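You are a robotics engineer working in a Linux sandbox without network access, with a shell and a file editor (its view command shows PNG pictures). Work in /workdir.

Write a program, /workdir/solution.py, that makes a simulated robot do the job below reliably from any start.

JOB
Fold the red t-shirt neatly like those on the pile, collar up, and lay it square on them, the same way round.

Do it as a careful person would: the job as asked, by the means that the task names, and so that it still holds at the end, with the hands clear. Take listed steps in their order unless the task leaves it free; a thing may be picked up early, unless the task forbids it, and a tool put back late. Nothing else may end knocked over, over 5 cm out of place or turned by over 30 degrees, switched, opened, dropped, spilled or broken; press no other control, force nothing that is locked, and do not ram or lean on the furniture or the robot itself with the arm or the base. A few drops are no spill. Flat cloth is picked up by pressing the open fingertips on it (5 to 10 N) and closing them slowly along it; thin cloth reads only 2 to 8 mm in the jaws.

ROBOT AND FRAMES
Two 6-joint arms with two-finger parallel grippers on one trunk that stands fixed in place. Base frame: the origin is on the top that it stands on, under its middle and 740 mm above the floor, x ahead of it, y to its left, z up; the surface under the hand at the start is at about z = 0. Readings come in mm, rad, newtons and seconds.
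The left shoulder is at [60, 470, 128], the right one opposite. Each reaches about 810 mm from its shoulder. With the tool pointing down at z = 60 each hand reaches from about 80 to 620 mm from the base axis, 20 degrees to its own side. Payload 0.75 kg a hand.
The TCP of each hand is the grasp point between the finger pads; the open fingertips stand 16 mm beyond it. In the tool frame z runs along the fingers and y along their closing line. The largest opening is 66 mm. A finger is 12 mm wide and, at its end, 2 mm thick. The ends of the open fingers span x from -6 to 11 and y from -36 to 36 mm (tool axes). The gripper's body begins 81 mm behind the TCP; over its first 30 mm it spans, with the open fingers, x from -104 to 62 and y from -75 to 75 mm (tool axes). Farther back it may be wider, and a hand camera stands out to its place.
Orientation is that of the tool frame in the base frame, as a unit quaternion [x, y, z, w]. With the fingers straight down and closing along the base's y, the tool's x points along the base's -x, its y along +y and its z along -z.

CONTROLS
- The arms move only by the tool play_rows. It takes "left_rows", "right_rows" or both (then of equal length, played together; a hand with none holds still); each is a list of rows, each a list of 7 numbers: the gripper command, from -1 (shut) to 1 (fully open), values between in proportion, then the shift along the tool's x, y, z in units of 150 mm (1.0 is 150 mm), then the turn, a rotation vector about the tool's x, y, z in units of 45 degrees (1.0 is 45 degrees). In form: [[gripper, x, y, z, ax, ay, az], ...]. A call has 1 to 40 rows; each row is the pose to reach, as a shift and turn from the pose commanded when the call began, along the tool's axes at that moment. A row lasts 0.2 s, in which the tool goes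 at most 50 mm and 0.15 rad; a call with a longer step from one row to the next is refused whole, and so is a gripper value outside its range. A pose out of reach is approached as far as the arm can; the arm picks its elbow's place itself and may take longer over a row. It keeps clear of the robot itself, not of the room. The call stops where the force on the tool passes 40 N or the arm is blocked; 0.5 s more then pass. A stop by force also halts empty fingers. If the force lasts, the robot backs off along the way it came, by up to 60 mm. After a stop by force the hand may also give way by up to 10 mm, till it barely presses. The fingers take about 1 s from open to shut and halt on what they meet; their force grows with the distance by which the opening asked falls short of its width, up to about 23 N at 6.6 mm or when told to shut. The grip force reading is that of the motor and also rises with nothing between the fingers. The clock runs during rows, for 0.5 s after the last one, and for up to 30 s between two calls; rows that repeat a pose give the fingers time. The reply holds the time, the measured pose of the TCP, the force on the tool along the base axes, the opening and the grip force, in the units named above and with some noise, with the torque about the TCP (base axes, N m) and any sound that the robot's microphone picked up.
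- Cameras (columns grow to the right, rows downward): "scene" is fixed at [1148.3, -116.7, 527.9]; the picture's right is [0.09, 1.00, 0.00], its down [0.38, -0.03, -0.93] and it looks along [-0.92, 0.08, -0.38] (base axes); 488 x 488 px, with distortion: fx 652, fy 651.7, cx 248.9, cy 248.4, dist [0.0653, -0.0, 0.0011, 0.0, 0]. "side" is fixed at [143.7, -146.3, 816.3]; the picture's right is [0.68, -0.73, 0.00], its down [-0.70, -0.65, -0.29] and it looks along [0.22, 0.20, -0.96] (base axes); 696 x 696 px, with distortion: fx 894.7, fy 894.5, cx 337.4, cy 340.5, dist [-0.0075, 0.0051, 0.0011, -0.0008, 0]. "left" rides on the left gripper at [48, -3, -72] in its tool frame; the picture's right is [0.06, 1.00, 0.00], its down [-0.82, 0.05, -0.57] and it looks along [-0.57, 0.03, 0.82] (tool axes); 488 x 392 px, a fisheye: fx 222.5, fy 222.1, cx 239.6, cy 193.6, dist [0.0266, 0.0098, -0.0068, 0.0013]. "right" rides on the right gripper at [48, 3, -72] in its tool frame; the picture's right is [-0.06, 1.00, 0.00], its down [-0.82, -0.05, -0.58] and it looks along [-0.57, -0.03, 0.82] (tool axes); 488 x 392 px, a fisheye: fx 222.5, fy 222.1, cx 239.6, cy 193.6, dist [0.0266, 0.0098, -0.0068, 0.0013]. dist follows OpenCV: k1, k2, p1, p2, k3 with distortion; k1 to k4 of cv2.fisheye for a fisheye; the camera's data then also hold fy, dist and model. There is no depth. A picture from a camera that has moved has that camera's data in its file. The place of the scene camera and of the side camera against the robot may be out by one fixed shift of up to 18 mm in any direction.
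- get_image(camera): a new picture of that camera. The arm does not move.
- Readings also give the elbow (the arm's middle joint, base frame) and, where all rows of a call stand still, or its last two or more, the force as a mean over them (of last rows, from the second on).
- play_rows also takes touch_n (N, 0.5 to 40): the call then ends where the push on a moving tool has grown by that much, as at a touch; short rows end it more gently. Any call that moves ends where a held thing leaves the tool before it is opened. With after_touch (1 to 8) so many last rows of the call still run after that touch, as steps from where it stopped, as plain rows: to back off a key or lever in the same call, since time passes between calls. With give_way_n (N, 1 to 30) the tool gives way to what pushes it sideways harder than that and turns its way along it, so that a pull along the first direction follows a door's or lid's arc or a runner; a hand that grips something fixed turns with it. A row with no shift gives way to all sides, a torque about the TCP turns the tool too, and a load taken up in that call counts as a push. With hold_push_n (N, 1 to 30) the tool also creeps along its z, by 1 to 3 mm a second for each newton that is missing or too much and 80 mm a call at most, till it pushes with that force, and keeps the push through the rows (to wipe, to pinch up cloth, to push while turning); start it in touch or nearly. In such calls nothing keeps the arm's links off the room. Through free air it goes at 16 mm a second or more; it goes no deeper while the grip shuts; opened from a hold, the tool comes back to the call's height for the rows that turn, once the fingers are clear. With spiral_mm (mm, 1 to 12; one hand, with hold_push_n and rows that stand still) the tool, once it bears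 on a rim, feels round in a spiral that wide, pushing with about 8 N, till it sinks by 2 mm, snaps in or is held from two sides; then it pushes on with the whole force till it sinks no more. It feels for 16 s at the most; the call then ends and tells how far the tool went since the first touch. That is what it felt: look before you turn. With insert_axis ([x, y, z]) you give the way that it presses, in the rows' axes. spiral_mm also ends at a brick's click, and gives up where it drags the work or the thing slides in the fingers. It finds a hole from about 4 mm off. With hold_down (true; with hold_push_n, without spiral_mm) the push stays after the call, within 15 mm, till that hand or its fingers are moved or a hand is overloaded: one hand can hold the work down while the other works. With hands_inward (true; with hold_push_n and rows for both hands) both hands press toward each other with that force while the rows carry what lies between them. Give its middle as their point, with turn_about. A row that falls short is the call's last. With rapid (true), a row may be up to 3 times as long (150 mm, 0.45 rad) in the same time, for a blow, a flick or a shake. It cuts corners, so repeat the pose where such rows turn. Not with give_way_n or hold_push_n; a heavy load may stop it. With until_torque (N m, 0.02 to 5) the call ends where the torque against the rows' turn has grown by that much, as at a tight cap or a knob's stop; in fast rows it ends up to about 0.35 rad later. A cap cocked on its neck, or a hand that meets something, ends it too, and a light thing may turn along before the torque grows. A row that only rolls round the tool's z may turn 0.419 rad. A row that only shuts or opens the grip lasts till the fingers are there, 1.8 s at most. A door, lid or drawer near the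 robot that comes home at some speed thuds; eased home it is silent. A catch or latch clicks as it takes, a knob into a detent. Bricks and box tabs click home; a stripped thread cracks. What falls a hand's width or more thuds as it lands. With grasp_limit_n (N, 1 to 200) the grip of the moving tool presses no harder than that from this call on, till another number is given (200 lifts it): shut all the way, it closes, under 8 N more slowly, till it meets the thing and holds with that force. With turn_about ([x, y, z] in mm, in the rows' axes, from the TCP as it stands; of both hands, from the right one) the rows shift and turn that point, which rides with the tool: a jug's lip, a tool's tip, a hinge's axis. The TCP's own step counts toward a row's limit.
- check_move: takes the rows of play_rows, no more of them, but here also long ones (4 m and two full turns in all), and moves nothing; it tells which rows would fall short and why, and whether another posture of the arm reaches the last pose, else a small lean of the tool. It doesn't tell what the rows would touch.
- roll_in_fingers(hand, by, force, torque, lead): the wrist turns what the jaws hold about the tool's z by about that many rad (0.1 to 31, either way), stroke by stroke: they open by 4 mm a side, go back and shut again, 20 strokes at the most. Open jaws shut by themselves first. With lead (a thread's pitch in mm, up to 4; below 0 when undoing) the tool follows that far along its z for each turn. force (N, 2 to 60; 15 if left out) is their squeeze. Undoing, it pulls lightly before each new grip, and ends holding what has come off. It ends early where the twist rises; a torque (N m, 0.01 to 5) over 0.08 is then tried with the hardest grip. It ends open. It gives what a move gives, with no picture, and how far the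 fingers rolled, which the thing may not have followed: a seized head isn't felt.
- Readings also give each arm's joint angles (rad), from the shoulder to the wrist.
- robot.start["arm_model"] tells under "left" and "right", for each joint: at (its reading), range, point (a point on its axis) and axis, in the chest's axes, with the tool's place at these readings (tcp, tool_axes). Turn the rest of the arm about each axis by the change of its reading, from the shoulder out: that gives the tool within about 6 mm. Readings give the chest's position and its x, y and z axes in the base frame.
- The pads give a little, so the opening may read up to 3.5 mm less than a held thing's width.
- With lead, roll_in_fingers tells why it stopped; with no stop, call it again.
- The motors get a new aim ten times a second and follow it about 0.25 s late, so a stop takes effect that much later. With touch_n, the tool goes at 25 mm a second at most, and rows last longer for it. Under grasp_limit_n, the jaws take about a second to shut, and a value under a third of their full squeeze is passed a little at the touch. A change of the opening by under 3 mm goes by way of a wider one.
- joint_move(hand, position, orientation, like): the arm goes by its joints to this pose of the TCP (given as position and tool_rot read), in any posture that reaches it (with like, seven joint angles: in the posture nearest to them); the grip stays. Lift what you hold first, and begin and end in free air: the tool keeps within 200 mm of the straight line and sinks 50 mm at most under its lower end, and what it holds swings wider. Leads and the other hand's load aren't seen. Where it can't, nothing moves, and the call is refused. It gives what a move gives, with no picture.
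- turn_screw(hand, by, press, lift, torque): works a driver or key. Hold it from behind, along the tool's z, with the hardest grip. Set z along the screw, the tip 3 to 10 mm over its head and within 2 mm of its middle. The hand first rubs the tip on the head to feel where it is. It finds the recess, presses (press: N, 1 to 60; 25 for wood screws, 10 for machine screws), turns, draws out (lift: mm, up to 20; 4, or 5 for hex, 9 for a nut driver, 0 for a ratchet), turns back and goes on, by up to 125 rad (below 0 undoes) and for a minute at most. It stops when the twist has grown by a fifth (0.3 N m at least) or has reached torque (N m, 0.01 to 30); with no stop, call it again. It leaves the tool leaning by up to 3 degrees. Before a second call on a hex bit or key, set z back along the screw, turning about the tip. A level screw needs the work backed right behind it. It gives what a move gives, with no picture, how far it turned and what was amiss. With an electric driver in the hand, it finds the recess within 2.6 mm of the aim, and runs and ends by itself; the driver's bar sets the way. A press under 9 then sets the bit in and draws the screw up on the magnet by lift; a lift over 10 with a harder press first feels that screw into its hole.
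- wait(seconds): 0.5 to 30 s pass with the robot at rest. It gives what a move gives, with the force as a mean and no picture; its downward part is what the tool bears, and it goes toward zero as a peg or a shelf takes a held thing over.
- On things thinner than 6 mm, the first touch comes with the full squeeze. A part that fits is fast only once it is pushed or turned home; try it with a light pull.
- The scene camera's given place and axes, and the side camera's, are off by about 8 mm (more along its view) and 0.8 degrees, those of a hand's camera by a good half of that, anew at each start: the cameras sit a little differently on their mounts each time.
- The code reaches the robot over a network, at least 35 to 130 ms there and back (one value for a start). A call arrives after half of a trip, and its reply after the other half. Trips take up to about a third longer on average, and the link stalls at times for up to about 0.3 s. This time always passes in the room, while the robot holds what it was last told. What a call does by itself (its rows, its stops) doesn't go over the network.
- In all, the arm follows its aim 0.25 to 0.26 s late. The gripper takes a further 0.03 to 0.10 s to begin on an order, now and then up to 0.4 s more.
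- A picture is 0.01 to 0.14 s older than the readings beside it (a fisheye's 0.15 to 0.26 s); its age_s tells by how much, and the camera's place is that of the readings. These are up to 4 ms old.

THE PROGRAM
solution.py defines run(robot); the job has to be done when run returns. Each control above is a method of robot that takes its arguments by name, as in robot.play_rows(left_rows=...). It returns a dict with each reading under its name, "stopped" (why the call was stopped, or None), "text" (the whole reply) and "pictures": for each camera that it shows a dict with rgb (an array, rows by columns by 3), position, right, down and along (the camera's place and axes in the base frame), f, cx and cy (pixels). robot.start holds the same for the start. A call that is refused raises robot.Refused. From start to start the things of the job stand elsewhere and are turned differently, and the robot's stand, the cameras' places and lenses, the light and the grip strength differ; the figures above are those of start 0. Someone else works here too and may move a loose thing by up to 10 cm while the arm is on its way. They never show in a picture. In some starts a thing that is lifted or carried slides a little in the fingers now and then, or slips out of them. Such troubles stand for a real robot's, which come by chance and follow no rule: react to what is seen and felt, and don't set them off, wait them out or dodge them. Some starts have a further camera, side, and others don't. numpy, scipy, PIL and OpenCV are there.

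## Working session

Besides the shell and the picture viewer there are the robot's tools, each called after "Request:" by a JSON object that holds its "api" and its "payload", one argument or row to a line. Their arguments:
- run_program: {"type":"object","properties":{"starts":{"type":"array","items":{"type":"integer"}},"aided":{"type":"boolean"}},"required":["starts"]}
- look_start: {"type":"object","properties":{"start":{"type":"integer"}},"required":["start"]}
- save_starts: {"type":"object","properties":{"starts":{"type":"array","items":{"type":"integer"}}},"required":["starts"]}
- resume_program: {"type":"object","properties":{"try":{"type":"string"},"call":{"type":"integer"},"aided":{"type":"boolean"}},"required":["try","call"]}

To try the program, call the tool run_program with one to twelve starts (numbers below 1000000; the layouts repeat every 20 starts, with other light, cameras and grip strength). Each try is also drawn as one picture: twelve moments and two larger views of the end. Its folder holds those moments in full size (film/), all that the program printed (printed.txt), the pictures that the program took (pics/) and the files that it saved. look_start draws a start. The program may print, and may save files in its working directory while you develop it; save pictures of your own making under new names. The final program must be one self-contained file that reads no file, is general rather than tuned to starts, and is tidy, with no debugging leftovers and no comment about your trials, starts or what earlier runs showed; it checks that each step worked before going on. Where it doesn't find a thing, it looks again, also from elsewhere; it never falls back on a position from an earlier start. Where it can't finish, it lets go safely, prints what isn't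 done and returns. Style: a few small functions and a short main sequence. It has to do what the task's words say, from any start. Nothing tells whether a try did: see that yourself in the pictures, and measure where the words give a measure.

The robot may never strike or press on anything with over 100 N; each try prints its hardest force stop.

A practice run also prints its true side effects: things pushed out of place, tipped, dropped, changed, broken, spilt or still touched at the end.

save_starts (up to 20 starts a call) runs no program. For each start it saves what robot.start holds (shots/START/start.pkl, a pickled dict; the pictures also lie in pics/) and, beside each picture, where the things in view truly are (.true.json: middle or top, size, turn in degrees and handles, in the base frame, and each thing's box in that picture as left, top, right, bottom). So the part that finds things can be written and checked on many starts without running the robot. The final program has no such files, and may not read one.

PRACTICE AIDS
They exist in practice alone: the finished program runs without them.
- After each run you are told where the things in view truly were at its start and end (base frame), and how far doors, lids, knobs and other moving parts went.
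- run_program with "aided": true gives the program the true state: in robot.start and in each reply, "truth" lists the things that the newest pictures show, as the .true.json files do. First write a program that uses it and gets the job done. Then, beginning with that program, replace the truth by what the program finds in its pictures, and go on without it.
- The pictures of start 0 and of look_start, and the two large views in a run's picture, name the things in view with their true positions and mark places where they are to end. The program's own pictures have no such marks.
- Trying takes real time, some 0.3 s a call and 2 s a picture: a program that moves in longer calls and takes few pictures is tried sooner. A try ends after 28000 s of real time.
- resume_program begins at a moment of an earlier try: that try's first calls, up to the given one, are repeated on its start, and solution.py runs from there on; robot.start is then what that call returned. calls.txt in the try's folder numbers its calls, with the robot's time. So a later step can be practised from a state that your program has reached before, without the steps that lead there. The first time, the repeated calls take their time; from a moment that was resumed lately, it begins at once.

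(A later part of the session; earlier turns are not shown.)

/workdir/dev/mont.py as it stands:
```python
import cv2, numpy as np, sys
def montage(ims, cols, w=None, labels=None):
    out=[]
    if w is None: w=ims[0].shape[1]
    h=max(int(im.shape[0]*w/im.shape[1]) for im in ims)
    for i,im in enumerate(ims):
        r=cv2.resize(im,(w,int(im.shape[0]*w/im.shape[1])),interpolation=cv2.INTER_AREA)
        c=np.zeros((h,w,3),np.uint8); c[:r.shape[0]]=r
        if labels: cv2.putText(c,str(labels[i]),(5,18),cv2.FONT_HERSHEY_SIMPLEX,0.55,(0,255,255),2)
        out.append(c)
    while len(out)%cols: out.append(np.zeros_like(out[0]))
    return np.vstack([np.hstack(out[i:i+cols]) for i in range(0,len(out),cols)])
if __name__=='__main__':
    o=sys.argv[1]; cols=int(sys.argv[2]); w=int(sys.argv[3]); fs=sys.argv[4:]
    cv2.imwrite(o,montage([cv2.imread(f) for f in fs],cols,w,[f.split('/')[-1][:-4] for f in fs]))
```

```bash
cd /workdir; for s in 9 13 7 18; do echo "=== $s"; ls runs/007_start$s; grep -v survey runs/007_start$s/log.txt | cut -c1-260; done; grep PILE runs/007_start17/log.txt
```

```text
=== 9
cal.pkl
calls.txt
film
film.png
log.txt
pics
printed.txt
s_1strip_side.png
s_2pinch_scene.png
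s_3hang_scene.png
s_4park_left.png
s_4park_right.png
s_5grip_left.png
s_5grip_right.png
s_6climb_right.png
s_6climb_scene.png
s_7on_right.png
s_7on_scene.png
s_9done_left.png
s_9done_right.png
solution.py
t=1.4 real=1 | l [301. 130. 245.] e=[ 1. -0. -5.] F=[ 6. -7.  4.] w=66.0 | r [ 306. -128.  246.] e=[ 6.  2. -4.] F=[7. 7. 3.] w=65.9  
t=4.8 real=6 | l [278. 189. 343.] e=[-2. -1.  3.] F=[ 2. -3.  2.] w=66.0 | r [ 275. -191.  343.] e=[-5. -1.  3.] F=[5. 5. 5.] w=65.9  
t=6.7 real=10 | l [399. 195. 194.] e=[-1.  5.  4.] F=[-5.  4. -2.] w=66.0 | r [ 398. -191.  188.] e=[-2. -1. -2.] F=[-6. -5. -2.] w=65.9  
t=10.2 real=16 | l [203. 146. 194.] e=[ 3. -4. -6.] F=[ 3. -7.  3.] w=66.0 | r [ 205. -150.  200.] e=[ 5. -0. -0.] F=[4. 7. 2.] w=65.9  
layout 9 place error [0.8 4. ] -0.6
plan 0.0625 1 ('right', 'left') [ 0. -5.  0.  0.]
t=14.2 real=22 | r [93. 71. 79.] e=[-1. -2.  1.] F=[ -0. -10.  -1.] w=52.9 | l [461.  89.  80.] e=[0. 4. 2.] F=[-8.  8. -1.] w=52.4  
t=15.6 real=25 | r [92. 75. 30.] e=[-2.  3.  9.] F=[-0.  1.  3.] w=52.9 | l [460.  83.  26.] e=[-1. -3.  5.] F=[0. 0. 2.] w=52.4  
t=16.9 real=35 | r [93. 76. 20.] e=[-2.  4. -0.] F=[0. 1. 9.] w=53.0 | l [461.  81.  18.] e=[ 0. -4. -3.] F=[ 4. -3. 13.] w=52.6  
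t=22.5 real=121 | r [93. 77. 20.] e=[-1.  5. -1.] F=[ 0. -4. 10.] w=5.2 | l [461.  82.  18.] e=[ 1. -4. -3.] F=[ 2. -1. 10.] w=4.6  
t=29.1 real=194 | r [ 202. -187.  367.] e=[  2.   5. -12.] F=[ 0.  2. -5.] w=3.3 | l [204. 187. 377.] e=[ 4. -5. -2.] F=[ 4. -2.  5.] w=4.0  
t=35.8 real=250 | r [ 206. -185.   37.] e=[ 2.  0. -1.] F=[1. 2. 3.] w=3.3 | l [204. 184.  41.] e=[ 0. -1.  3.] F=[ 0. -1.  3.] w=4.0  
t=36.8 real=258 | r [ 206. -185.   36.] e=[ 2. -1. -2.] F=[0. 0. 3.] w=20.5 | l [204. 184.  41.] e=[ 0. -0.  3.] F=[-1.  1.  1.] w=20.1  
t=38.3 real=265 | r [ 191. -189.  126.] e=[ -1.  -4. -10.] F=[ 0.  0. -4.] w=20.5 | l [191. 186. 129.] e=[-1.  1. -7.] F=[ 0. -1. -3.] w=20.1  
SNAP 1strip {'centre': [277.0, -23.0, 7.0], 'top_z': 26.0, 'own_corners': [[299.0, 204.0, 2.0], [245.0, 203.0, 2.0], [329.0, -144.0, 15.0], [236.0, -110.0, 1.0]], 'neck': [285.0, -223.0, 2.0]}
t=43.2 real=270 | l [225. -13. 130.] e=[-1.  1.  6.] F=[-2.  8. -2.] w=52.5 | r [371. -36. 132.] e=[  1. -26.   7.] F=[-4. -4. -0.] w=52.7  ['right hand out of reach, approached as far as the arm can: row 20 (row 20: the arm is stretched; short by 28.0 mm and 
cost [0.0, 29.8]
t=44.8 real=273 | l [226. -19.  37.] e=[-0. -5.  8.] F=[ 0. -1.  3.] w=52.5 | r [371. -12.  30.] e=[ 0. -2.  1.] F=[-4. -5.  1.] w=52.7  
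t=46.2 real=282 | l [230. -20.  25.] e=[ 3. -6. -4.] F=[ 0. -0.  3.] w=52.5 | r [369. -12.  22.] e=[-1. -2. -6.] F=[ 9. 11.  8.] w=52.5  
t=51.8 real=324 | l [234. -21.  23.] e=[ 8. -7. -6.] F=[-1.  6.  8.] w=6.8 | r [368. -12.  22.] e=[-2. -2. -7.] F=[ 8.  5. 12.] w=3.9  
SNAP 2pinch {'centre': [281.0, -21.0, 8.0], 'top_z': 29.0, 'own_corners': [[301.0, 184.0, 2.0], [247.0, 182.0, 2.0], [333.0, -125.0, 14.0], [237.0, -97.0, 1.0]], 'neck': [292.0, -202.0, 4.0]}
cost [0.1, 264.8]
t=53.0 real=335 | l [227. -15.  69.] e=[  47. -303. -208.] F=[ 0. -1. -4.] w=6.6 | r [360. -12.  66.] e=[ 230. -162. -206.] F=[-3. -5.  0.] w=4.1  ['right hand out of reach, approached as far as the arm can: row 3 (row 3: the arm is stretched; short by 21.0 mm
SNAP 3hang {'centre': [274.0, -16.0, 16.0], 'top_z': 72.0, 'own_corners': [[306.0, 175.0, 2.0], [253.0, 176.0, 2.0], [322.0, -114.0, 15.0], [228.0, -82.0, 1.0]], 'neck': [277.0, -191.0, 2.0]}
cost [0.0, 0.0]
t=53.9 real=342 | l [225. -11.  62.] e=[-164. -223.   18.] F=[  2. -11.  -3.] w=6.6 | r [360. -12.  64.] e=[ 22. -86.  26.] F=[-3. -3.  2.] w=4.1  ['right hand out of reach, approached as far as the arm can: row 1 (row 1: the arm is stretched; short by 12.0 mm
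t=55.2 real=353 | l [225. -11.  62.] e=[-164. -223.   18.] F=[ 1. -1.  1.] w=22.4 | r [360. -12.  64.] e=[ 22. -86.  26.] F=[-2. -3.  2.] w=22.8  
cost [0.0, 0.0]
t=56.6 real=357 | l [213.  -2. 133.] e=[-186. -211.   18.] F=[-0. -2. -4.] w=22.4 | r [330. -10. 113.] e=[-18. -80.   2.] F=[-0. -1. -3.] w=22.8  
t=60.2 real=361 | r [305. -26. 185.] e=[21. -6. -5.] F=[11.  3. -0.] w=63.2  ['right hand out of reach, approached as far as the arm can: row 15 (row 15: the arm would meet the other arm; short by 8.0 mm and 0.175 rad)']
t=61.4 real=362 | l [219.  -1. 172.] e=[ -76. -173.  -68.] F=[-4. 10. -3.] w=44.3  ['left hand out of reach, approached as far as the arm can: row 1 (row 1: the arm would meet the other arm; short by 10.0 mm and 0.0 rad)']
SNAP 4park {'centre': [274.0, -15.0, 10.0], 'top_z': 51.0, 'own_corners': [[306.0, 175.0, 2.0], [253.0, 176.0, 2.0], [321.0, -114.0, 15.0], [227.0, -81.0, 1.0]], 'neck': [276.0, -190.0, 2.0]}
t=63.7 real=366 | l [324. 261.  92.] e=[21. -6.  6.] F=[ 1. -2.  0.] w=65.4  
t=65.1 real=367 | l [303. 265.  37.] e=[ 0. -2.  4.] F=[ 1. -1.  6.] w=65.4  
t=66.5 real=370 | l [302. 264.  34.] e=[-1. -2.  0.] F=[ 1. -1.  7.] w=65.4  
t=68.1 real=372 | l [301. 265.  31.] e=[-2. -1. -3.] F=[1. 0. 3.] w=0.1  
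SNAP 5grip {'centre': [274.0, -15.0, 10.0], 'top_z': 51.0, 'own_corners': [[306.0, 175.0, 2.0], [253.0, 176.0, 2.0], [321.0, -114.0, 15.0], [227.0, -81.0, 1.0]], 'neck': [276.0, -190.0, 2.0]}
t=71.0 real=377 | l [332. 355.  91.] e=[-3.  0. -3.] F=[-5.  0. -1.] w=0.1  
SNAP 6climb {'centre': [274.0, -15.0, 10.0], 'top_z': 51.0, 'own_corners': [[306.0, 175.0, 2.0], [253.0, 176.0, 2.0], [321.0, -114.0, 15.0], [227.0, -81.0, 1.0]], 'neck': [276.0, -190.0, 2.0]}
t=73.9 real=380 | l [375. 482.  72.] e=[-6.  1. -4.] F=[-6. -2.  0.] w=0.1  
SNAP 7on {'centre': [274.0, -15.0, 10.0], 'top_z': 51.0, 'own_corners': [[306.0, 175.0, 2.0], [253.0, 176.0, 2.0], [321.0, -114.0, 15.0], [227.0, -81.0, 1.0]], 'neck': [276.0, -190.0, 2.0]}
t=75.2 real=383 | l [376. 483.  72.] e=[-5.  1. -4.] F=[-6. -2.  1.] w=26.1  
t=76.6 real=384 | l [388. 510. 124.] e=[ -3.   0. -10.] F=[ 1. -0. -5.] w=26.1  
t=79.0 real=385 | l [369. 386. 244.] e=[-3.  2.  4.] F=[-7.  2. -3.] w=65.9  
SNAP 9done {'centre': [274.0, -15.0, 10.0], 'top_z': 51.0, 'own_corners': [[306.0, 175.0, 2.0], [253.0, 176.0, 2.0], [321.0, -114.0, 15.0], [227.0, -81.0, 1.0]], 'neck': [276.0, -190.0, 2.0]}
=== 13
cal.pkl
calls.txt
film
film.png
log.txt
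pics
printed.txt
s_1strip_side.png
s_2pinch_scene.png
s_3hang_scene.png
s_4park_left.png
s_4park_right.png
s_5grip_left.png
s_5grip_right.png
s_6climb_right.png
s_6climb_scene.png
s_7on_right.png
s_7on_scene.png
s_9done_left.png
s_9done_right.png
solution.py
t=1.4 real=1 | l [302. 128. 244.] e=[ 2. -2. -6.] F=[ 6. -6.  2.] w=66.0 | r [ 302. -129.  245.] e=[ 2.  1. -5.] F=[ 3.  3. -2.] w=66.1  
t=4.8 real=6 | l [279. 190. 345.] e=[-1.  0.  5.] F=[ 4. -5.  4.] w=66.0 | r [ 279. -192.  343.] e=[-1. -2.  3.] F=[3. 5. 5.] w=66.1  
t=6.8 real=10 | l [398. 192. 193.] e=[-2.  2.  3.] F=[-6.  5. -3.] w=66.0 | r [ 398. -192.  192.] e=[-2. -2.  2.] F=[-6. -4. -3.] w=66.1  
t=10.3 real=16 | l [203. 147. 196.] e=[ 3. -3. -4.] F=[ 3. -6.  1.] w=66.0 | r [ 203. -146.  196.] e=[ 3.  4. -4.] F=[3. 6. 1.] w=66.1  
layout 13 place error [ 1.6 -1.1] -0.2
plan 0.6269811702279927 -1 ('left', 'right') [ 0. -5.  0. 15.]
t=14.2 real=21 | l [109. -63.  80.] e=[1. 2. 2.] F=[-1. 10. -1.] w=53.3 | r [463. -28.  79.] e=[-5. -3.  1.] F=[-7. -9. -1.] w=53.1  
t=15.6 real=24 | l [107. -69.  26.] e=[-2. -3.  5.] F=[0. 0. 3.] w=53.3 | r [470. -22.  26.] e=[3. 3. 6.] F=[0. 1. 2.] w=53.1  
t=17.5 real=41 | l [107. -72.  20.] e=[-1. -6. -1.] F=[ 1. -6. 13.] w=52.5 | r [473. -19.  19.] e=[ 5.  6. -2.] F=[2. 4. 9.] w=53.1  
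t=23.1 real=110 | l [109. -71.  20.] e=[ 0. -5. -1.] F=[ 1. -1.  8.] w=4.2 | r [475. -20.  19.] e=[ 7.  5. -2.] F=[-7. -7.  8.] w=3.6  
t=29.8 real=186 | l [198. 193. 374.] e=[-2. -2. -6.] F=[-2. -0. -3.] w=4.1 | r [ 202. -193.  375.] e=[ 2.  2. -5.] F=[3. 5. 5.] w=3.8  
t=36.6 real=253 | l [205. 189.  40.] e=[1. 1. 2.] F=[ 0. -1.  2.] w=4.1 | r [ 205. -186.   36.] e=[ 1.  2. -2.] F=[0. 2. 3.] w=3.8  
t=37.6 real=263 | l [205. 190.  39.] e=[1. 2. 1.] F=[0. 0. 4.] w=20.3 | r [ 205. -186.   35.] e=[ 1.  2. -3.] F=[-0.  0.  2.] w=19.7  
t=39.2 real=271 | l [192. 189. 127.] e=[ 0.  1. -9.] F=[ 1. -0. -3.] w=20.3 | r [ 192. -189.  126.] e=[ -0.  -1. -10.] F=[ 1. -1. -4.] w=19.7  
SNAP 1strip {'centre': [271.0, 29.0, 7.0], 'top_z': 28.0, 'own_corners': [[238.0, -198.0, 3.0], [298.0, -199.0, 2.0], [250.0, 120.0, 1.0], [320.0, 144.0, 15.0]], 'neck': [275.0, 227.0, 2.0]}
t=44.0 real=278 | l [370.  35. 136.] e=[-1. 25. 12.] F=[-3.  5. -1.] w=52.7 | r [227.  13. 129.] e=[ 1. -1.  4.] F=[-1. -8. -2.] w=53.5  ['left hand out of reach, approached as far as the arm can: row 20 (row 20: the arm is stretched; short by 25.0 mm and 0.05
cost [30.6, 0.0]
t=45.6 real=281 | l [370.  11.  27.] e=[ 0.  1. -2.] F=[-5.  6.  1.] w=52.7 | r [227.  17.  34.] e=[0. 3. 5.] F=[0. 1. 2.] w=53.5  
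t=47.0 real=290 | l [369.  12.  18.] e=[ -1.   2. -10.] F=[ 8. -7.  8.] w=52.7 | r [229.  18.  23.] e=[ 2.  4. -6.] F=[-0.  1.  4.] w=53.5  
t=49.3 real=308 | l [371.  16.  18.] e=[  0.   6. -11.] F=[-6. 10.  6.] w=0.1 | r [234.  19.  22.] e=[ 7.  5. -7.] F=[-1.  0.  9.] w=7.4  
SNAP 2pinch {'centre': [267.0, 28.0, 8.0], 'top_z': 34.0, 'own_corners': [[221.0, -174.0, 3.0], [278.0, -184.0, 2.0], [248.0, 104.0, 1.0], [312.0, 136.0, 14.0]], 'neck': [257.0, 211.0, 2.0]}
cost [267.2, 0.3]
t=50.6 real=319 | l [362.  10.  37.] e=[ 145. -276. -241.] F=[ 5. -5.  0.] w=0.1 | r [232.  16.  33.] e=[  10. -120. -240.] F=[-0.  1.  2.] w=7.2 stopped in row 3 (left hand): the held thing left the tool; the commanded pose is now the measured one ['left hand
SNAP 3hang {'centre': [264.0, 25.0, 8.0], 'top_z': 44.0, 'own_corners': [[221.0, -175.0, 2.0], [278.0, -184.0, 2.0], [244.0, 99.0, 1.0], [307.0, 133.0, 14.0]], 'neck': [250.0, 206.0, 2.0]}
cost [0.0, 25.4]
t=58.7 real=382 | l [437. 293.  48.] e=[-2.  0.  5.] F=[-6.  2.  0.] w=0.1 | r [441. 143.  33.] e=[-2. -2. -5.] F=[-8. -7.  2.] w=6.6  
t=60.5 real=397 | l [437. 293.  48.] e=[-1.  0.  5.] F=[ 1. -1. -1.] w=22.9 | r [441. 142.  27.] e=[ -2.  -3. -12.] F=[ 7.  6. -1.] w=22.5  
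cost [0.0, 67.6]
t=61.3 real=404 | l [441. 292.  62.] e=[ -8.  -1. -53.] F=[-0. -0. -4.] w=22.9 | r [442. 141.  37.] e=[-12.  -4. -73.] F=[-4. -5. -1.] w=22.5  ['right hand out of reach, approached as far as the arm can: row 1 (row 1: joint 2 at its end (1 is at the shoulder);
t=63.5 real=413 | r [272. -19. 191.] e=[3. 1. 1.] F=[3. 8. 0.] w=65.9  
t=67.9 real=417 | l [365. 221. 247.] e=[-2.  1.  7.] F=[-7.  5. -4.] w=65.9  
SNAP 4park {'centre': [348.0, 157.0, 20.0], 'top_z': 60.0, 'own_corners': [[273.0, 129.0, 3.0], [331.0, 61.0, 2.0], [280.0, 158.0, 1.0], [301.0, 191.0, 24.0]], 'neck': [247.0, 135.0, 29.0]}
t=69.6 real=420 | l [340. 272.  84.] e=[-0. -2. -2.] F=[ 6. -4. -1.] w=65.9  
t=70.8 real=424 | l [341. 273.  41.] e=[ 1. -1.  7.] F=[ 2. -0.  2.] w=65.9  
t=72.1 real=431 | l [342. 274.  29.] e=[ 2. -0. -5.] F=[ 1. -0.  3.] w=65.9  
t=73.7 real=438 | l [342. 274.  27.] e=[ 2. -0. -7.] F=[ 0. -1.  4.] w=0.0  
SNAP 5grip {'centre': [348.0, 157.0, 20.0], 'top_z': 60.0, 'own_corners': [[273.0, 129.0, 3.0], [331.0, 61.0, 2.0], [280.0, 158.0, 1.0], [301.0, 191.0, 24.0]], 'neck': [247.0, 136.0, 29.0]}
t=76.8 real=441 | l [338. 371.  99.] e=[ 2.  0. -6.] F=[ 6. -1. -1.] w=0.0  
SNAP 6climb {'centre': [348.0, 157.0, 20.0], 'top_z': 60.0, 'own_corners': [[273.0, 129.0, 3.0], [331.0, 61.0, 2.0], [280.0, 158.0, 1.0], [301.0, 191.0, 24.0]], 'neck': [247.0, 136.0, 29.0]}
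t=79.9 real=445 | l [329. 508.  73.] e=[-3.  2. -4.] F=[-5. -3.  0.] w=0.0  
SNAP 7on {'centre': [348.0, 157.0, 20.0], 'top_z': 60.0, 'own_corners': [[273.0, 129.0, 3.0], [331.0, 61.0, 2.0], [280.0, 158.0, 1.0], [301.0, 191.0, 24.0]], 'neck': [247.0, 136.0, 29.0]}
t=81.4 real=447 | l [329. 509.  73.] e=[-3.  3. -3.] F=[-3. -3.  0.] w=25.9  
t=82.8 real=448 | l [329. 536. 126.] e=[-2. -0. -8.] F=[-0. -1. -3.] w=25.9  
t=85.2 real=450 | l [358. 447. 245.] e=[-1.  2.  5.] F=[-6.  1. -3.] w=65.6  
SNAP 9done {'centre': [348.0, 157.0, 20.0], 'top_z': 60.0, 'own_corners': [[273.0, 129.0, 3.0], [331.0, 61.0, 2.0], [280.0, 158.0, 1.0], [301.0, 191.0, 24.0]], 'neck': [247.0, 136.0, 29.0]}
=== 7
cal.pkl
calls.txt
film
film.png
log.txt
pics
printed.txt
s_1strip_side.png
s_2pinch_scene.png
s_3hang_scene.png
s_5grip_left.png
s_5grip_right.png
s_6climb_right.png
s_6climb_scene.png
s_7on_right.png
s_7on_scene.png
s_9done_left.png
s_9done_right.png
solution.py
t=1.4 real=1 | l [302. 129. 243.] e=[ 2. -1. -7.] F=[ 3. -3. -1.] w=66.0 | r [ 302. -129.  245.] e=[ 2.  1. -5.] F=[7. 7. 3.] w=66.0  
t=4.9 real=6 | l [279. 191. 344.] e=[-1.  1.  4.] F=[ 5. -5.  6.] w=66.0 | r [ 279. -191.  343.] e=[-1. -1.  3.] F=[4. 4. 4.] w=66.0  
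t=6.9 real=11 | l [396. 196. 195.] e=[-4.  6.  5.] F=[-6.  5. -3.] w=66.0 | r [ 398. -191.  191.] e=[-2. -1.  1.] F=[-5. -5. -2.] w=66.0  
t=10.5 real=17 | l [204. 144. 193.] e=[ 4. -6. -7.] F=[ 4. -6.  2.] w=66.0 | r [ 203. -147.  197.] e=[ 3.  3. -3.] F=[3. 7. 1.] w=66.0  
layout 7 place error [0.3 6. ] -0.6
plan 2.0069444444444446 -1 ('left', 'right') [ 0.  0. 10. 25.]
t=14.6 real=23 | l [146. -29.  83.] e=[2. 3. 5.] F=[-1.  8. -2.] w=52.9 | r [504. -23.  83.] e=[-2. -1.  6.] F=[2. 2. 3.] w=53.0  
t=16.2 real=27 | l [143. -35.  26.] e=[-1. -3.  5.] F=[-0. -2.  3.] w=52.9 | r [508. -23.  20.] e=[ 4. -2.  1.] F=[1. 1. 3.] w=53.0  
t=17.6 real=43 | l [143. -36.  24.] e=[-1. -4.  3.] F=[-1.  6.  9.] w=53.3 | r [511. -21.  19.] e=[6. 0. 0.] F=[-8. -9. 10.] w=53.1  
t=23.2 real=122 | l [144. -36.  24.] e=[-0. -5.  3.] F=[0. 5. 9.] w=5.5 | r [512. -18.  19.] e=[7. 4. 0.] F=[-8. -9.  9.] w=4.4  
t=25.9 real=152 | l [170.  45. 117.] e=[ -30. -149. -262.] F=[ 3. -8. -0.] w=3.4 | r [520. -80. 100.] e=[ 320.  114. -279.] F=[-3. -3. -1.] w=4.3  ['right hand out of reach, approached as far as the arm can: row 8 (row 8: the arm is stretched; short by 9.0 mm 
t=26.7 real=160 | l [171.  58. 107.] e=[ -33. -129.   69.] F=[ 2. -9. -0.] w=3.4 | r [520. -79. 106.] e=[316. 109.  68.] F=[-4. -1.  0.] w=4.3  ['right hand out of reach, approached as far as the arm can: row 1 (row 1: the arm is stretched; short by 16.0 mm an
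t=28.1 real=175 | l [169.  58. 107.] e=[ -35. -129.   69.] F=[ 2. -6. -1.] w=19.4 | r [522. -80. 106.] e=[318. 107.  68.] F=[0. 0. 1.] w=19.4  
t=29.6 real=180 | l [165.  45. 180.] e=[ -27. -142.   44.] F=[ 0. -1. -4.] w=19.4 | r [503. -88. 151.] e=[311.  99.  15.] F=[ 2.  1. -3.] w=19.4  ['right hand out of reach, approached as far as the arm can: row 4 (row 4: the arm is stretched; short by 20.0 mm 
SNAP 1strip {'centre': [320.0, 42.0, 7.0], 'top_z': 34.0, 'own_corners': [[512.0, -87.0, 2.0], [579.0, 104.0, 2.0], [263.0, 271.0, 2.0], [178.0, -44.0, 1.0]], 'neck': [124.0, 43.0, 2.0]}
t=36.3 real=188 | l [381.  42. 139.] e=[ 2. 32. 14.] F=[-6.  6. -2.] w=53.2 | r [215.  11. 133.] e=[-3. -2.  8.] F=[-1. -8. -2.] w=52.7  ['left hand out of reach, approached as far as the arm can: row 29 (row 29: the arm is stretched; short by 34.0 mm and 0.07
cost [43.8, 0.0]
t=37.8 real=190 | l [379.  23.  64.] e=[ 0. 13. 35.] F=[ 1. -0. -0.] w=53.2 | r [221.  18.  58.] e=[ 4.  4. 29.] F=[-0.  2.  3.] w=52.7  ['left hand out of reach, approached as far as the arm can: row 4 (row 4: the arm is stretched; short by 17.0 mm and 0.017 
t=38.8 real=192 | l [376.  25.  50.] e=[-4. 14. 21.] F=[ 0.  1. -2.] w=53.2 | r [223.  18.  52.] e=[ 6.  4. 23.] F=[1. 1. 3.] w=52.7  ['left hand out of reach, approached as far as the arm can: row 2 (row 2: joint 2, 3 at its end (1 is at the shoulder); short 
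t=40.2 real=197 | l [376.  23.  49.] e=[-3. 13. 20.] F=[  9. -10.  -1.] w=0.0 | r [224.  17.  51.] e=[ 7.  4. 22.] F=[-0. -1.  2.] w=0.1  
SNAP 2pinch {'centre': [320.0, 42.0, 7.0], 'top_z': 34.0, 'own_corners': [[512.0, -87.0, 2.0], [579.0, 104.0, 2.0], [263.0, 271.0, 2.0], [178.0, -44.0, 1.0]], 'neck': [124.0, 43.0, 2.0]}
cost [276.3, 35.9]
t=41.4 real=200 | l [373.  25.  76.] e=[ 221. -283. -202.] F=[ 5. -6. -2.] w=0.0 | r [219.  15.  81.] e=[  88. -129. -191.] F=[-0.  1. -4.] w=0.1  ['left hand out of reach, approached as far as the arm can: row 2 (row 2: the arm is stretched; short by 25.0 mm 
SNAP 3hang {'centre': [320.0, 42.0, 7.0], 'top_z': 34.0, 'own_corners': [[512.0, -87.0, 2.0], [579.0, 104.0, 2.0], [263.0, 271.0, 2.0], [178.0, -44.0, 1.0]], 'neck': [124.0, 43.0, 2.0]}
cost [0.0, 0.0]
t=42.4 real=203 | l [372.  17.  77.] e=[  -0. -265.   33.] F=[1. 0. 1.] w=0.0 | r [207.   6.  64.] e=[-145. -110.   26.] F=[ 2. 10. -1.] w=0.1  ['left hand out of reach, approached as far as the arm can: row 2 (row 2: the arm is stretched; short by 14.0 mm and
t=43.6 real=203 | r [207.   6.  64.] e=[-145. -110.   26.] F=[ 1.  7. -1.] w=22.9  
cost [0.0]
t=44.9 real=205 | r [238.  -9. 123.] e=[-124. -124.   13.] F=[-0. -0. -4.] w=22.9  
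t=47.7 real=207 | r [285. -22. 200.] e=[-1. -2. 10.] F=[-4. -6. -3.] w=65.5  
SNAP 5grip {'centre': [320.0, 42.0, 7.0], 'top_z': 34.0, 'own_corners': [[512.0, -87.0, 2.0], [579.0, 104.0, 2.0], [263.0, 271.0, 2.0], [178.0, -44.0, 1.0]], 'neck': [124.0, 43.0, 2.0]}
t=53.3 real=214 | l [413. 257. 107.] e=[ 0. -2. -4.] F=[ 7. -3. -1.] w=0.0  
SNAP 6climb {'centre': [320.0, 42.0, 7.0], 'top_z': 34.0, 'own_corners': [[512.0, -87.0, 2.0], [579.0, 104.0, 2.0], [263.0, 271.0, 2.0], [178.0, -44.0, 1.0]], 'neck': [124.0, 43.0, 2.0]}
t=57.5 real=219 | l [456. 496.  78.] e=[-3. -2.  1.] F=[-6.  0. -0.] w=0.0  
SNAP 7on {'centre': [320.0, 42.0, 7.0], 'top_z': 34.0, 'own_corners': [[512.0, -87.0, 2.0], [579.0, 104.0, 2.0], [263.0, 271.0, 2.0], [178.0, -44.0, 1.0]], 'neck': [124.0, 43.0, 2.0]}
t=58.8 real=222 | l [456. 496.  79.] e=[-3. -2.  1.] F=[-5. -1. -1.] w=25.9  
t=60.2 real=224 | l [471. 511. 134.] e=[-3. -2. -4.] F=[-4. -1. -2.] w=25.9  
t=64.2 real=227 | l [377. 429. 244.] e=[2. 0. 4.] F=[-1.  0.  0.] w=65.9  
SNAP 9done {'centre': [320.0, 42.0, 7.0], 'top_z': 34.0, 'own_corners': [[512.0, -87.0, 2.0], [579.0, 104.0, 2.0], [263.0, 271.0, 2.0], [178.0, -44.0, 1.0]], 'neck': [124.0, 43.0, 2.0]}
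=== 18
cal.pkl
calls.txt
film
film.png
log.txt
pics
printed.txt
s_1strip_side.png
s_2pinch_scene.png
s_3hang_scene.png
s_5grip_left.png
s_5grip_right.png
s_6climb_right.png
s_6climb_scene.png
s_7on_right.png
s_7on_scene.png
s_9done_left.png
s_9done_right.png
solution.py
t=1.4 real=1 | l [300. 131. 250.] e=[-0.  1.  0.] F=[-3.  3. -2.] w=65.9 | r [ 302. -127.  247.] e=[ 2.  3. -3.] F=[6. 6. 2.] w=65.9  
t=4.9 real=7 | l [282. 189. 339.] e=[ 2. -1. -1.] F=[ 3. -4.  3.] w=65.9 | r [ 278. -192.  342.] e=[-2. -2.  2.] F=[4. 3. 5.] w=65.9  
t=7.1 real=11 | l [398. 189. 192.] e=[-2. -1.  2.] F=[-6.  4. -2.] w=65.9 | r [ 398. -193.  193.] e=[-2. -3.  3.] F=[-6. -5. -2.] w=65.9  
t=10.8 real=16 | l [204. 151. 197.] e=[ 4.  1. -3.] F=[ 2. -4.  0.] w=65.9 | r [ 204. -148.  196.] e=[ 4.  2. -4.] F=[3. 7. 2.] w=65.9  
layout 18 place error [1.2 0.6] 0.3
plan 0.022242877772999114 1 ('right', 'left') [0. 0. 0. 0.]
t=15.2 real=23 | r [115.  91.  80.] e=[ 0. -2.  2.] F=[ -1. -13.  -3.] w=52.9 | l [479. 133.  85.] e=[-2.  3.  7.] F=[ 0. -1.  2.] w=53.2  
t=16.8 real=26 | r [114.  94.  24.] e=[-0.  2.  3.] F=[ 0. -7.  1.] w=52.9 | l [481. 131.  21.] e=[0. 0. 0.] F=[ 1. -1.  2.] w=53.2  
t=18.2 real=42 | r [114.  98.  21.] e=[-0.  6. -0.] F=[ 1.  9. 14.] w=53.3 | l [482. 130.  13.] e=[ 1. -1. -8.] F=[-0.  0.  8.] w=53.3  
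t=23.8 real=120 | r [114.  98.  21.] e=[ 0.  5. -0.] F=[-0. -2.  9.] w=6.3 | l [482. 130.  13.] e=[ 1. -1. -8.] F=[-4.  4.  9.] w=4.7  
t=30.4 real=196 | r [ 200. -188.  368.] e=[  0.   3. -12.] F=[ 1.  2. -3.] w=3.5 | l [204. 189. 373.] e=[ 4. -2. -6.] F=[ 3. -2.  3.] w=4.2  
t=37.2 real=263 | r [ 205. -183.   36.] e=[ 1.  2. -2.] F=[1. 1. 2.] w=3.5 | l [203. 184.  37.] e=[-1. -1. -1.] F=[-0. -0.  2.] w=4.2  
t=38.2 real=271 | r [ 205. -183.   36.] e=[ 1.  1. -2.] F=[1. 1. 4.] w=19.3 | l [202. 184.  36.] e=[-2. -0. -2.] F=[-1.  1.  1.] w=20.0  
t=39.8 real=279 | r [ 191. -187.  123.] e=[ -1.  -3. -13.] F=[ 1.  0. -4.] w=19.3 | l [190. 186. 125.] e=[ -2.   1. -11.] F=[ 0. -0. -4.] w=20.0  
SNAP 1strip {'centre': [268.0, -24.0, 8.0], 'top_z': 22.0, 'own_corners': [[306.0, 207.0, 2.0], [234.0, 204.0, 2.0], [326.0, -141.0, 6.0], [261.0, -109.0, 1.0]], 'neck': [280.0, -223.0, 2.0]}
t=44.6 real=285 | l [212. -11. 131.] e=[-5.  3.  6.] F=[-1.  7. -1.] w=53.1 | r [380. -42. 139.] e=[  1. -31.  14.] F=[-1. -1.  2.] w=52.3  ['right hand out of reach, approached as far as the arm can: row 20 (row 20: the arm is stretched; short by 34.0 mm and 
cost [0.0, 42.5]
t=46.0 real=287 | l [217. -18.  55.] e=[ 0. -4. 26.] F=[-0. -1.  2.] w=53.1 | r [379. -23.  58.] e=[ -1. -13.  29.] F=[-1. -1.  1.] w=52.3  ['right hand out of reach, approached as far as the arm can: row 4 (row 4: the arm is stretched; short by 12.0 mm and 0.
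t=47.5 real=288 | l [221. -18.  42.] e=[ 4. -5. 13.] F=[-1. -0.  2.] w=53.1 | r [373. -25.  33.] e=[ -6. -14.   4.] F=[11. 13. -1.] w=52.3  
t=49.0 real=290 | l [222. -18.  41.] e=[ 5. -4. 12.] F=[-0.  0.  2.] w=0.1 | r [372. -24.  31.] e=[ -8. -14.   2.] F=[12. 13. -1.] w=0.0  
SNAP 2pinch {'centre': [268.0, -24.0, 8.0], 'top_z': 22.0, 'own_corners': [[306.0, 207.0, 2.0], [234.0, 204.0, 2.0], [326.0, -141.0, 6.0], [261.0, -109.0, 1.0]], 'neck': [280.0, -223.0, 2.0]}
cost [0.6, 260.7]
t=50.3 real=293 | l [217. -16.  91.] e=[  83. -236. -186.] F=[ 1.  0. -4.] w=0.1 | r [370. -25.  89.] e=[ 187.  -86. -183.] F=[-3. -5.  1.] w=0.0  ['right hand out of reach, approached as far as the arm can: row 3 (row 3: the arm is stretched; short by 24.0 mm
SNAP 3hang {'centre': [268.0, -24.0, 8.0], 'top_z': 22.0, 'own_corners': [[306.0, 207.0, 2.0], [234.0, 204.0, 2.0], [326.0, -141.0, 6.0], [261.0, -109.0, 1.0]], 'neck': [280.0, -223.0, 2.0]}
cost [0.0, 4.5]
t=51.2 real=295 | l [215. -11.  83.] e=[-131. -297.   40.] F=[  2. -10.  -1.] w=0.1 | r [370. -24.  89.] e=[ -24. -150.   51.] F=[-4. -3.  0.] w=0.0  ['right hand out of reach, approached as far as the arm can: row 1 (row 1: the arm is stretched; short by 12.0
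t=52.4 real=296 | r [370. -24.  89.] e=[ -25. -150.   51.] F=[-2. -4.  1.] w=23.3  
cost [31.5]
t=53.6 real=297 | r [346. -19. 118.] e=[ -59. -148.    8.] F=[ 4.  5. -2.] w=23.3  ['right hand out of reach, approached as far as the arm can: row 3 (row 3: the arm is stretched; short by 26.0 mm and 0.0 rad)']
t=57.0 real=299 | r [303. -45. 176.] e=[ 51. -25. -14.] F=[13. -3. -4.] w=61.4  ['right hand out of reach, approached as far as the arm can: row 14 (row 14: the arm would meet the other arm; short by 6.0 mm and 0.087 rad)']
SNAP 5grip {'centre': [268.0, -24.0, 8.0], 'top_z': 22.0, 'own_corners': [[306.0, 207.0, 2.0], [234.0, 204.0, 2.0], [326.0, -141.0, 6.0], [261.0, -109.0, 1.0]], 'neck': [280.0, -223.0, 2.0]}
t=58.0 real=303 | l [211. -12.  94.] e=[ -91. -270.    4.] F=[-6. 12.  4.] w=0.1  ['left hand out of reach, approached as far as the arm can: row 1 (row 1: the arm would meet the other arm; short by 8.0 mm and 0.122 rad)']
SNAP 6climb {'centre': [268.0, -24.0, 8.0], 'top_z': 22.0, 'own_corners': [[306.0, 207.0, 2.0], [234.0, 204.0, 2.0], [326.0, -141.0, 6.0], [261.0, -109.0, 1.0]], 'neck': [280.0, -223.0, 2.0]}
t=62.6 real=309 | l [-13. 146.  65.] e=[-402. -377.  -12.] F=[-3. -7. -2.] w=0.1  
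SNAP 7on {'centre': [268.0, -24.0, 8.0], 'top_z': 22.0, 'own_corners': [[306.0, 207.0, 2.0], [234.0, 204.0, 2.0], [326.0, -141.0, 6.0], [261.0, -109.0, 1.0]], 'neck': [280.0, -223.0, 2.0]}
t=64.0 real=312 | l [-13. 148.  66.] e=[-401. -376.  -12.] F=[-2. -4. -2.] w=25.9  
t=65.4 real=313 | l [-26. 164. 123.] e=[-429. -374.  -14.] F=[ 0.  0. -3.] w=25.9  
t=69.0 real=316 | l [341. 427. 242.] e=[0. 1. 2.] F=[-5.  0. -4.] w=66.1  
SNAP 9done {'centre': [268.0, -24.0, 8.0], 'top_z': 22.0, 'own_corners': [[306.0, 207.0, 2.0], [234.0, 204.0, 2.0], [326.0, -141.0, 6.0], [261.0, -109.0, 1.0]], 'neck': [280.0, -223.0, 2.0]}
PILE [('top', [388.0, 458.0, 31.0], 102.0), ('low', [386.0, 463.0, 10.0], 101.0)]
PILE [('top', [381.0, 548.0, 31.0], 95.0), ('low', [377.0, 540.0, 10.0], 96.0)]
```

```bash
cd /workdir; python3 -c "
import pickle,numpy as np
np.set_printoptions(precision=3,suppress=True)
s=pickle.load(open('shots/0/start.pkl','rb'))
print(s.keys())
for h in ('left','right'):
    print(h)
    for k,v in s['arm_model'][h].items(): print(' ',k,np.array(v))
"; grep -h "reach" runs/007_start*/log.txt | sed 's/.*\[.\(left\|right\) hand/\1/' | sort | uniq | cut -c1-260 | head -50; python3 - <<'E'
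import json
for s in (0,):
    print(json.dumps(json.load(open(f'/workdir/shots/{s}/pics/000_side.true.json')) if False else ''))
E
ls shots/0 shots/0/pics
```

```text
dict_keys(['stopped', 'text', 't', 'left_position', 'left_tool_rot', 'left_force', 'left_wrist_torque', 'left_grip_width', 'left_finger_force', 'left_joint angles', 'left_elbow', 'right_position', 'right_tool_rot', 'right_force', 'right_wrist_torque', 'right_grip_width', 'right_finger_force', 'right_joint angles', 'right_elbow', 'chest position', 'chest axes', 'pictures', 'arm_model'])
left
  at [0.907 0.302 0.    1.087 0.001 1.767 0.902]
  range [[-3.054  3.054]
 [-1.815  1.222]
 [ 0.     0.   ]
 [ 0.035  3.107]
 [-3.054  3.054]
 [-1.833  2.199]
 [-3.054  3.054]]
  point [[ 60.  470.  -48. ]
 [ 60.  470.    0. ]
 [ 60.  470.    0. ]
 [150.  355.  268.8]
 [271.1 200.1 305. ]
 [331.7 122.6 323.1]
 [330.7 123.7 218.4]]
  axis [[ 0.     0.    -1.   ]
 [ 0.788  0.616  0.   ]
 [ 0.     0.     0.   ]
 [ 0.788  0.616  0.   ]
 [-0.606  0.775 -0.181]
 [ 0.788  0.616 -0.001]
 [ 0.01  -0.011  1.   ]]
  slides [False False False False False False False]
  tcp [329.9 124.7 123.4]
  tool_axes [[-1.     0.005  0.009]
 [ 0.005  1.     0.011]
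 [-0.009  0.011 -1.   ]]
right
  at [ 0.716  0.147  0.     1.457 -0.     1.554  0.711]
  range [[-3.054  3.054]
 [-1.815  1.222]
 [ 0.     0.   ]
 [ 0.035  3.107]
 [-3.054  3.054]
 [-1.833  2.199]
 [-3.054  3.054]]
  point [[  60.  -470.   -48. ]
 [  60.  -470.     0. ]
 [  60.  -470.     0. ]
 [ 137.7 -402.4  288. ]
 [ 288.4 -271.2  281.4]
 [ 363.8 -205.6  278.1]
 [ 362.5 -206.8  173.4]]
  axis [[ 0.     0.     1.   ]
 [-0.656  0.754  0.   ]
 [ 0.     0.     0.   ]
 [-0.656  0.754  0.   ]
 [ 0.754  0.656 -0.033]
 [-0.656  0.754 -0.   ]
 [-0.013 -0.011 -1.   ]]
  slides [False False False False False False False]
  tcp [ 361.4 -207.8   78.4]
  tool_axes [[-1.    -0.004  0.012]
 [-0.004  1.    -0.011]
 [-0.012 -0.011 -1.   ]]
left out of reach, approached as far as the arm can: row 1 (row 1: joint 2 at its end (1 is at the shoulder); short by 8.0 mm and 0.035 rad)']
left out of reach, approached as far as the arm can: row 1 (row 1: the arm is stretched; short by 34.0 mm and 0.0 rad)']
left out of reach, approached as far as the arm can: row 1 (row 1: the arm would meet the other arm; short by 10.0 mm and 0.0 rad)']
left out of reach, approached as far as the arm can: row 1 (row 1: the arm would meet the other arm; short by 8.0 mm and 0.122 rad)']
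left out of reach, approached as far as the arm can: row 2 (row 2: joint 2 at its end (1 is at the shoulder); short by 13.0 mm and 0.0 rad)']
left out of reach, approached as far as the arm can: row 2 (row 2: joint 2 at its end (1 is at the shoulder); short by 8.0 mm and 0.0 rad)']
left out of reach, approached as far as the arm can: row 2 (row 2: joint 2, 3 at its end (1 is at the shoulder); short by 0.0 mm and 0.0 rad)']
left out of reach, approached as far as the arm can: row 2 (row 2: the arm is stretched; short by 14.0 mm and 0.0 rad)']
left out of reach, approached as far as the arm can: row 2 (row 2: the arm is stretched; short by 25.0 mm and 0.0 rad)']
left out of reach, approached as far as the arm can: row 2 (row 2: the arm is stretched; short by 8.0 mm and 0.0 rad)']
left out of reach, approached as far as the arm can: row 20 (row 20: the arm is stretched; short by 25.0 mm and 0.052 rad)']
left out of reach, approached as far as the arm can: row 20 (row 20: the arm is stretched; short by 28.0 mm and 0.07 rad)']
left out of reach, approached as far as the arm can: row 20 (row 20: the arm is stretched; short by 34.0 mm and 0.07 rad)']
left out of reach, approached as far as the arm can: row 29 (row 29: the arm is stretched; short by 34.0 mm and 0.07 rad)']
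left out of reach, approached as far as the arm can: row 3 (row 3: the arm is stretched; short by 14.0 mm and 0.0 rad)']
left out of reach, approached as far as the arm can: row 3 (row 3: the arm is stretched; short by 18.0 mm and 0.0 rad)']
left out of reach, approached as far as the arm can: row 4 (row 4: the arm is stretched; short by 17.0 mm and 0.017 rad)']
left out of reach, approached as far as the arm can: row 4 (row 4: the arm is stretched; short by 22.0 mm and 0.017 rad)']
left out of reach, approached as far as the arm can: row 4 (row 4: the arm would meet the other arm; short by 23.0 mm and 0.07 rad)']
right out of reach, approached as far as the arm can: row 1 (row 1: joint 2 at its end (1 is at the shoulder); short by 9.0 mm and 0.0 rad)']
right out of reach, approached as far as the arm can: row 1 (row 1: the arm is stretched; short by 11.0 mm and 0.0 rad)']
right out of reach, approached as far as the arm can: row 1 (row 1: the arm is stretched; short by 12.0 mm and 0.0 rad)']
right out of reach, approached as far as the arm can: row 1 (row 1: the arm is stretched; short by 16.0 mm and 0.017 rad)']
right out of reach, approached as far as the arm can: row 14 (row 14: the arm would meet the other arm; short by 6.0 mm and 0.087 rad)']
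right out of reach, approached as far as the arm can: row 15 (row 15: the arm would meet the other arm; short by 8.0 mm and 0.175 rad)']
right out of reach, approached as far as the arm can: row 2 (row 2: the arm is stretched; short by 24.0 mm and 0.0 rad)']
right out of reach, approached as far as the arm can: row 20 (row 20: the arm is stretched; short by 28.0 mm and 0.052 rad)']
right out of reach, approached as far as the arm can: row 20 (row 20: the arm is stretched; short by 31.0 mm and 0.052 rad)']
right out of reach, approached as far as the arm can: row 20 (row 20: the arm is stretched; short by 34.0 mm and 0.07 rad)']
right out of reach, approached as far as the arm can: row 3 (row 3: the arm is stretched; short by 10.0 mm and 0.0 rad)']
right out of reach, approached as far as the arm can: row 3 (row 3: the arm is stretched; short by 21.0 mm and 0.0 rad)']
right out of reach, approached as far as the arm can: row 3 (row 3: the arm is stretched; short by 24.0 mm and 0.0 rad)']
right out of reach, approached as far as the arm can: row 3 (row 3: the arm is stretched; short by 26.0 mm and 0.0 rad)']
right out of reach, approached as far as the arm can: row 4 (row 4: the arm is stretched; short by 12.0 mm and 0.017 rad)']
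right out of reach, approached as far as the arm can: row 4 (row 4: the arm is stretched; short by 20.0 mm and 0.0 rad)']
right out of reach, approached as far as the arm can: row 8 (row 8: the arm is stretched; short by 9.0 mm and 0.035 rad)']
""
shots/0:
pics
start.pkl

shots/0/pics:
000_left.json
000_left.png
000_left.true.json
000_right.json
000_right.png
000_right.true.json
000_scene.json
000_scene.png
000_scene.true.json
000_side.json
000_side.png
000_side.true.json
```

```bash
cd /workdir; ls runs/006_start3; python3 dev/mont.py view/a.png 4 400 runs/006_start3/s_*.png runs/007_start13/s_4park_left.png runs/007_start9/s_1strip_side.png runs/007_start18/s_1strip_side.png
```

```text
calls.txt
film
film.png
log.txt
pics
printed.txt
s_1pinch_left.png
s_1pinch_scene.png
s_2lift_scene.png
s_2lift_side.png
s_3hang_right.png
s_3hang_scene.png
s_4over_right.png
s_4over_scene.png
s_5mid_scene.png
s_6down_scene.png
s_7done_left.png
s_7done_scene.png
solution.py
```

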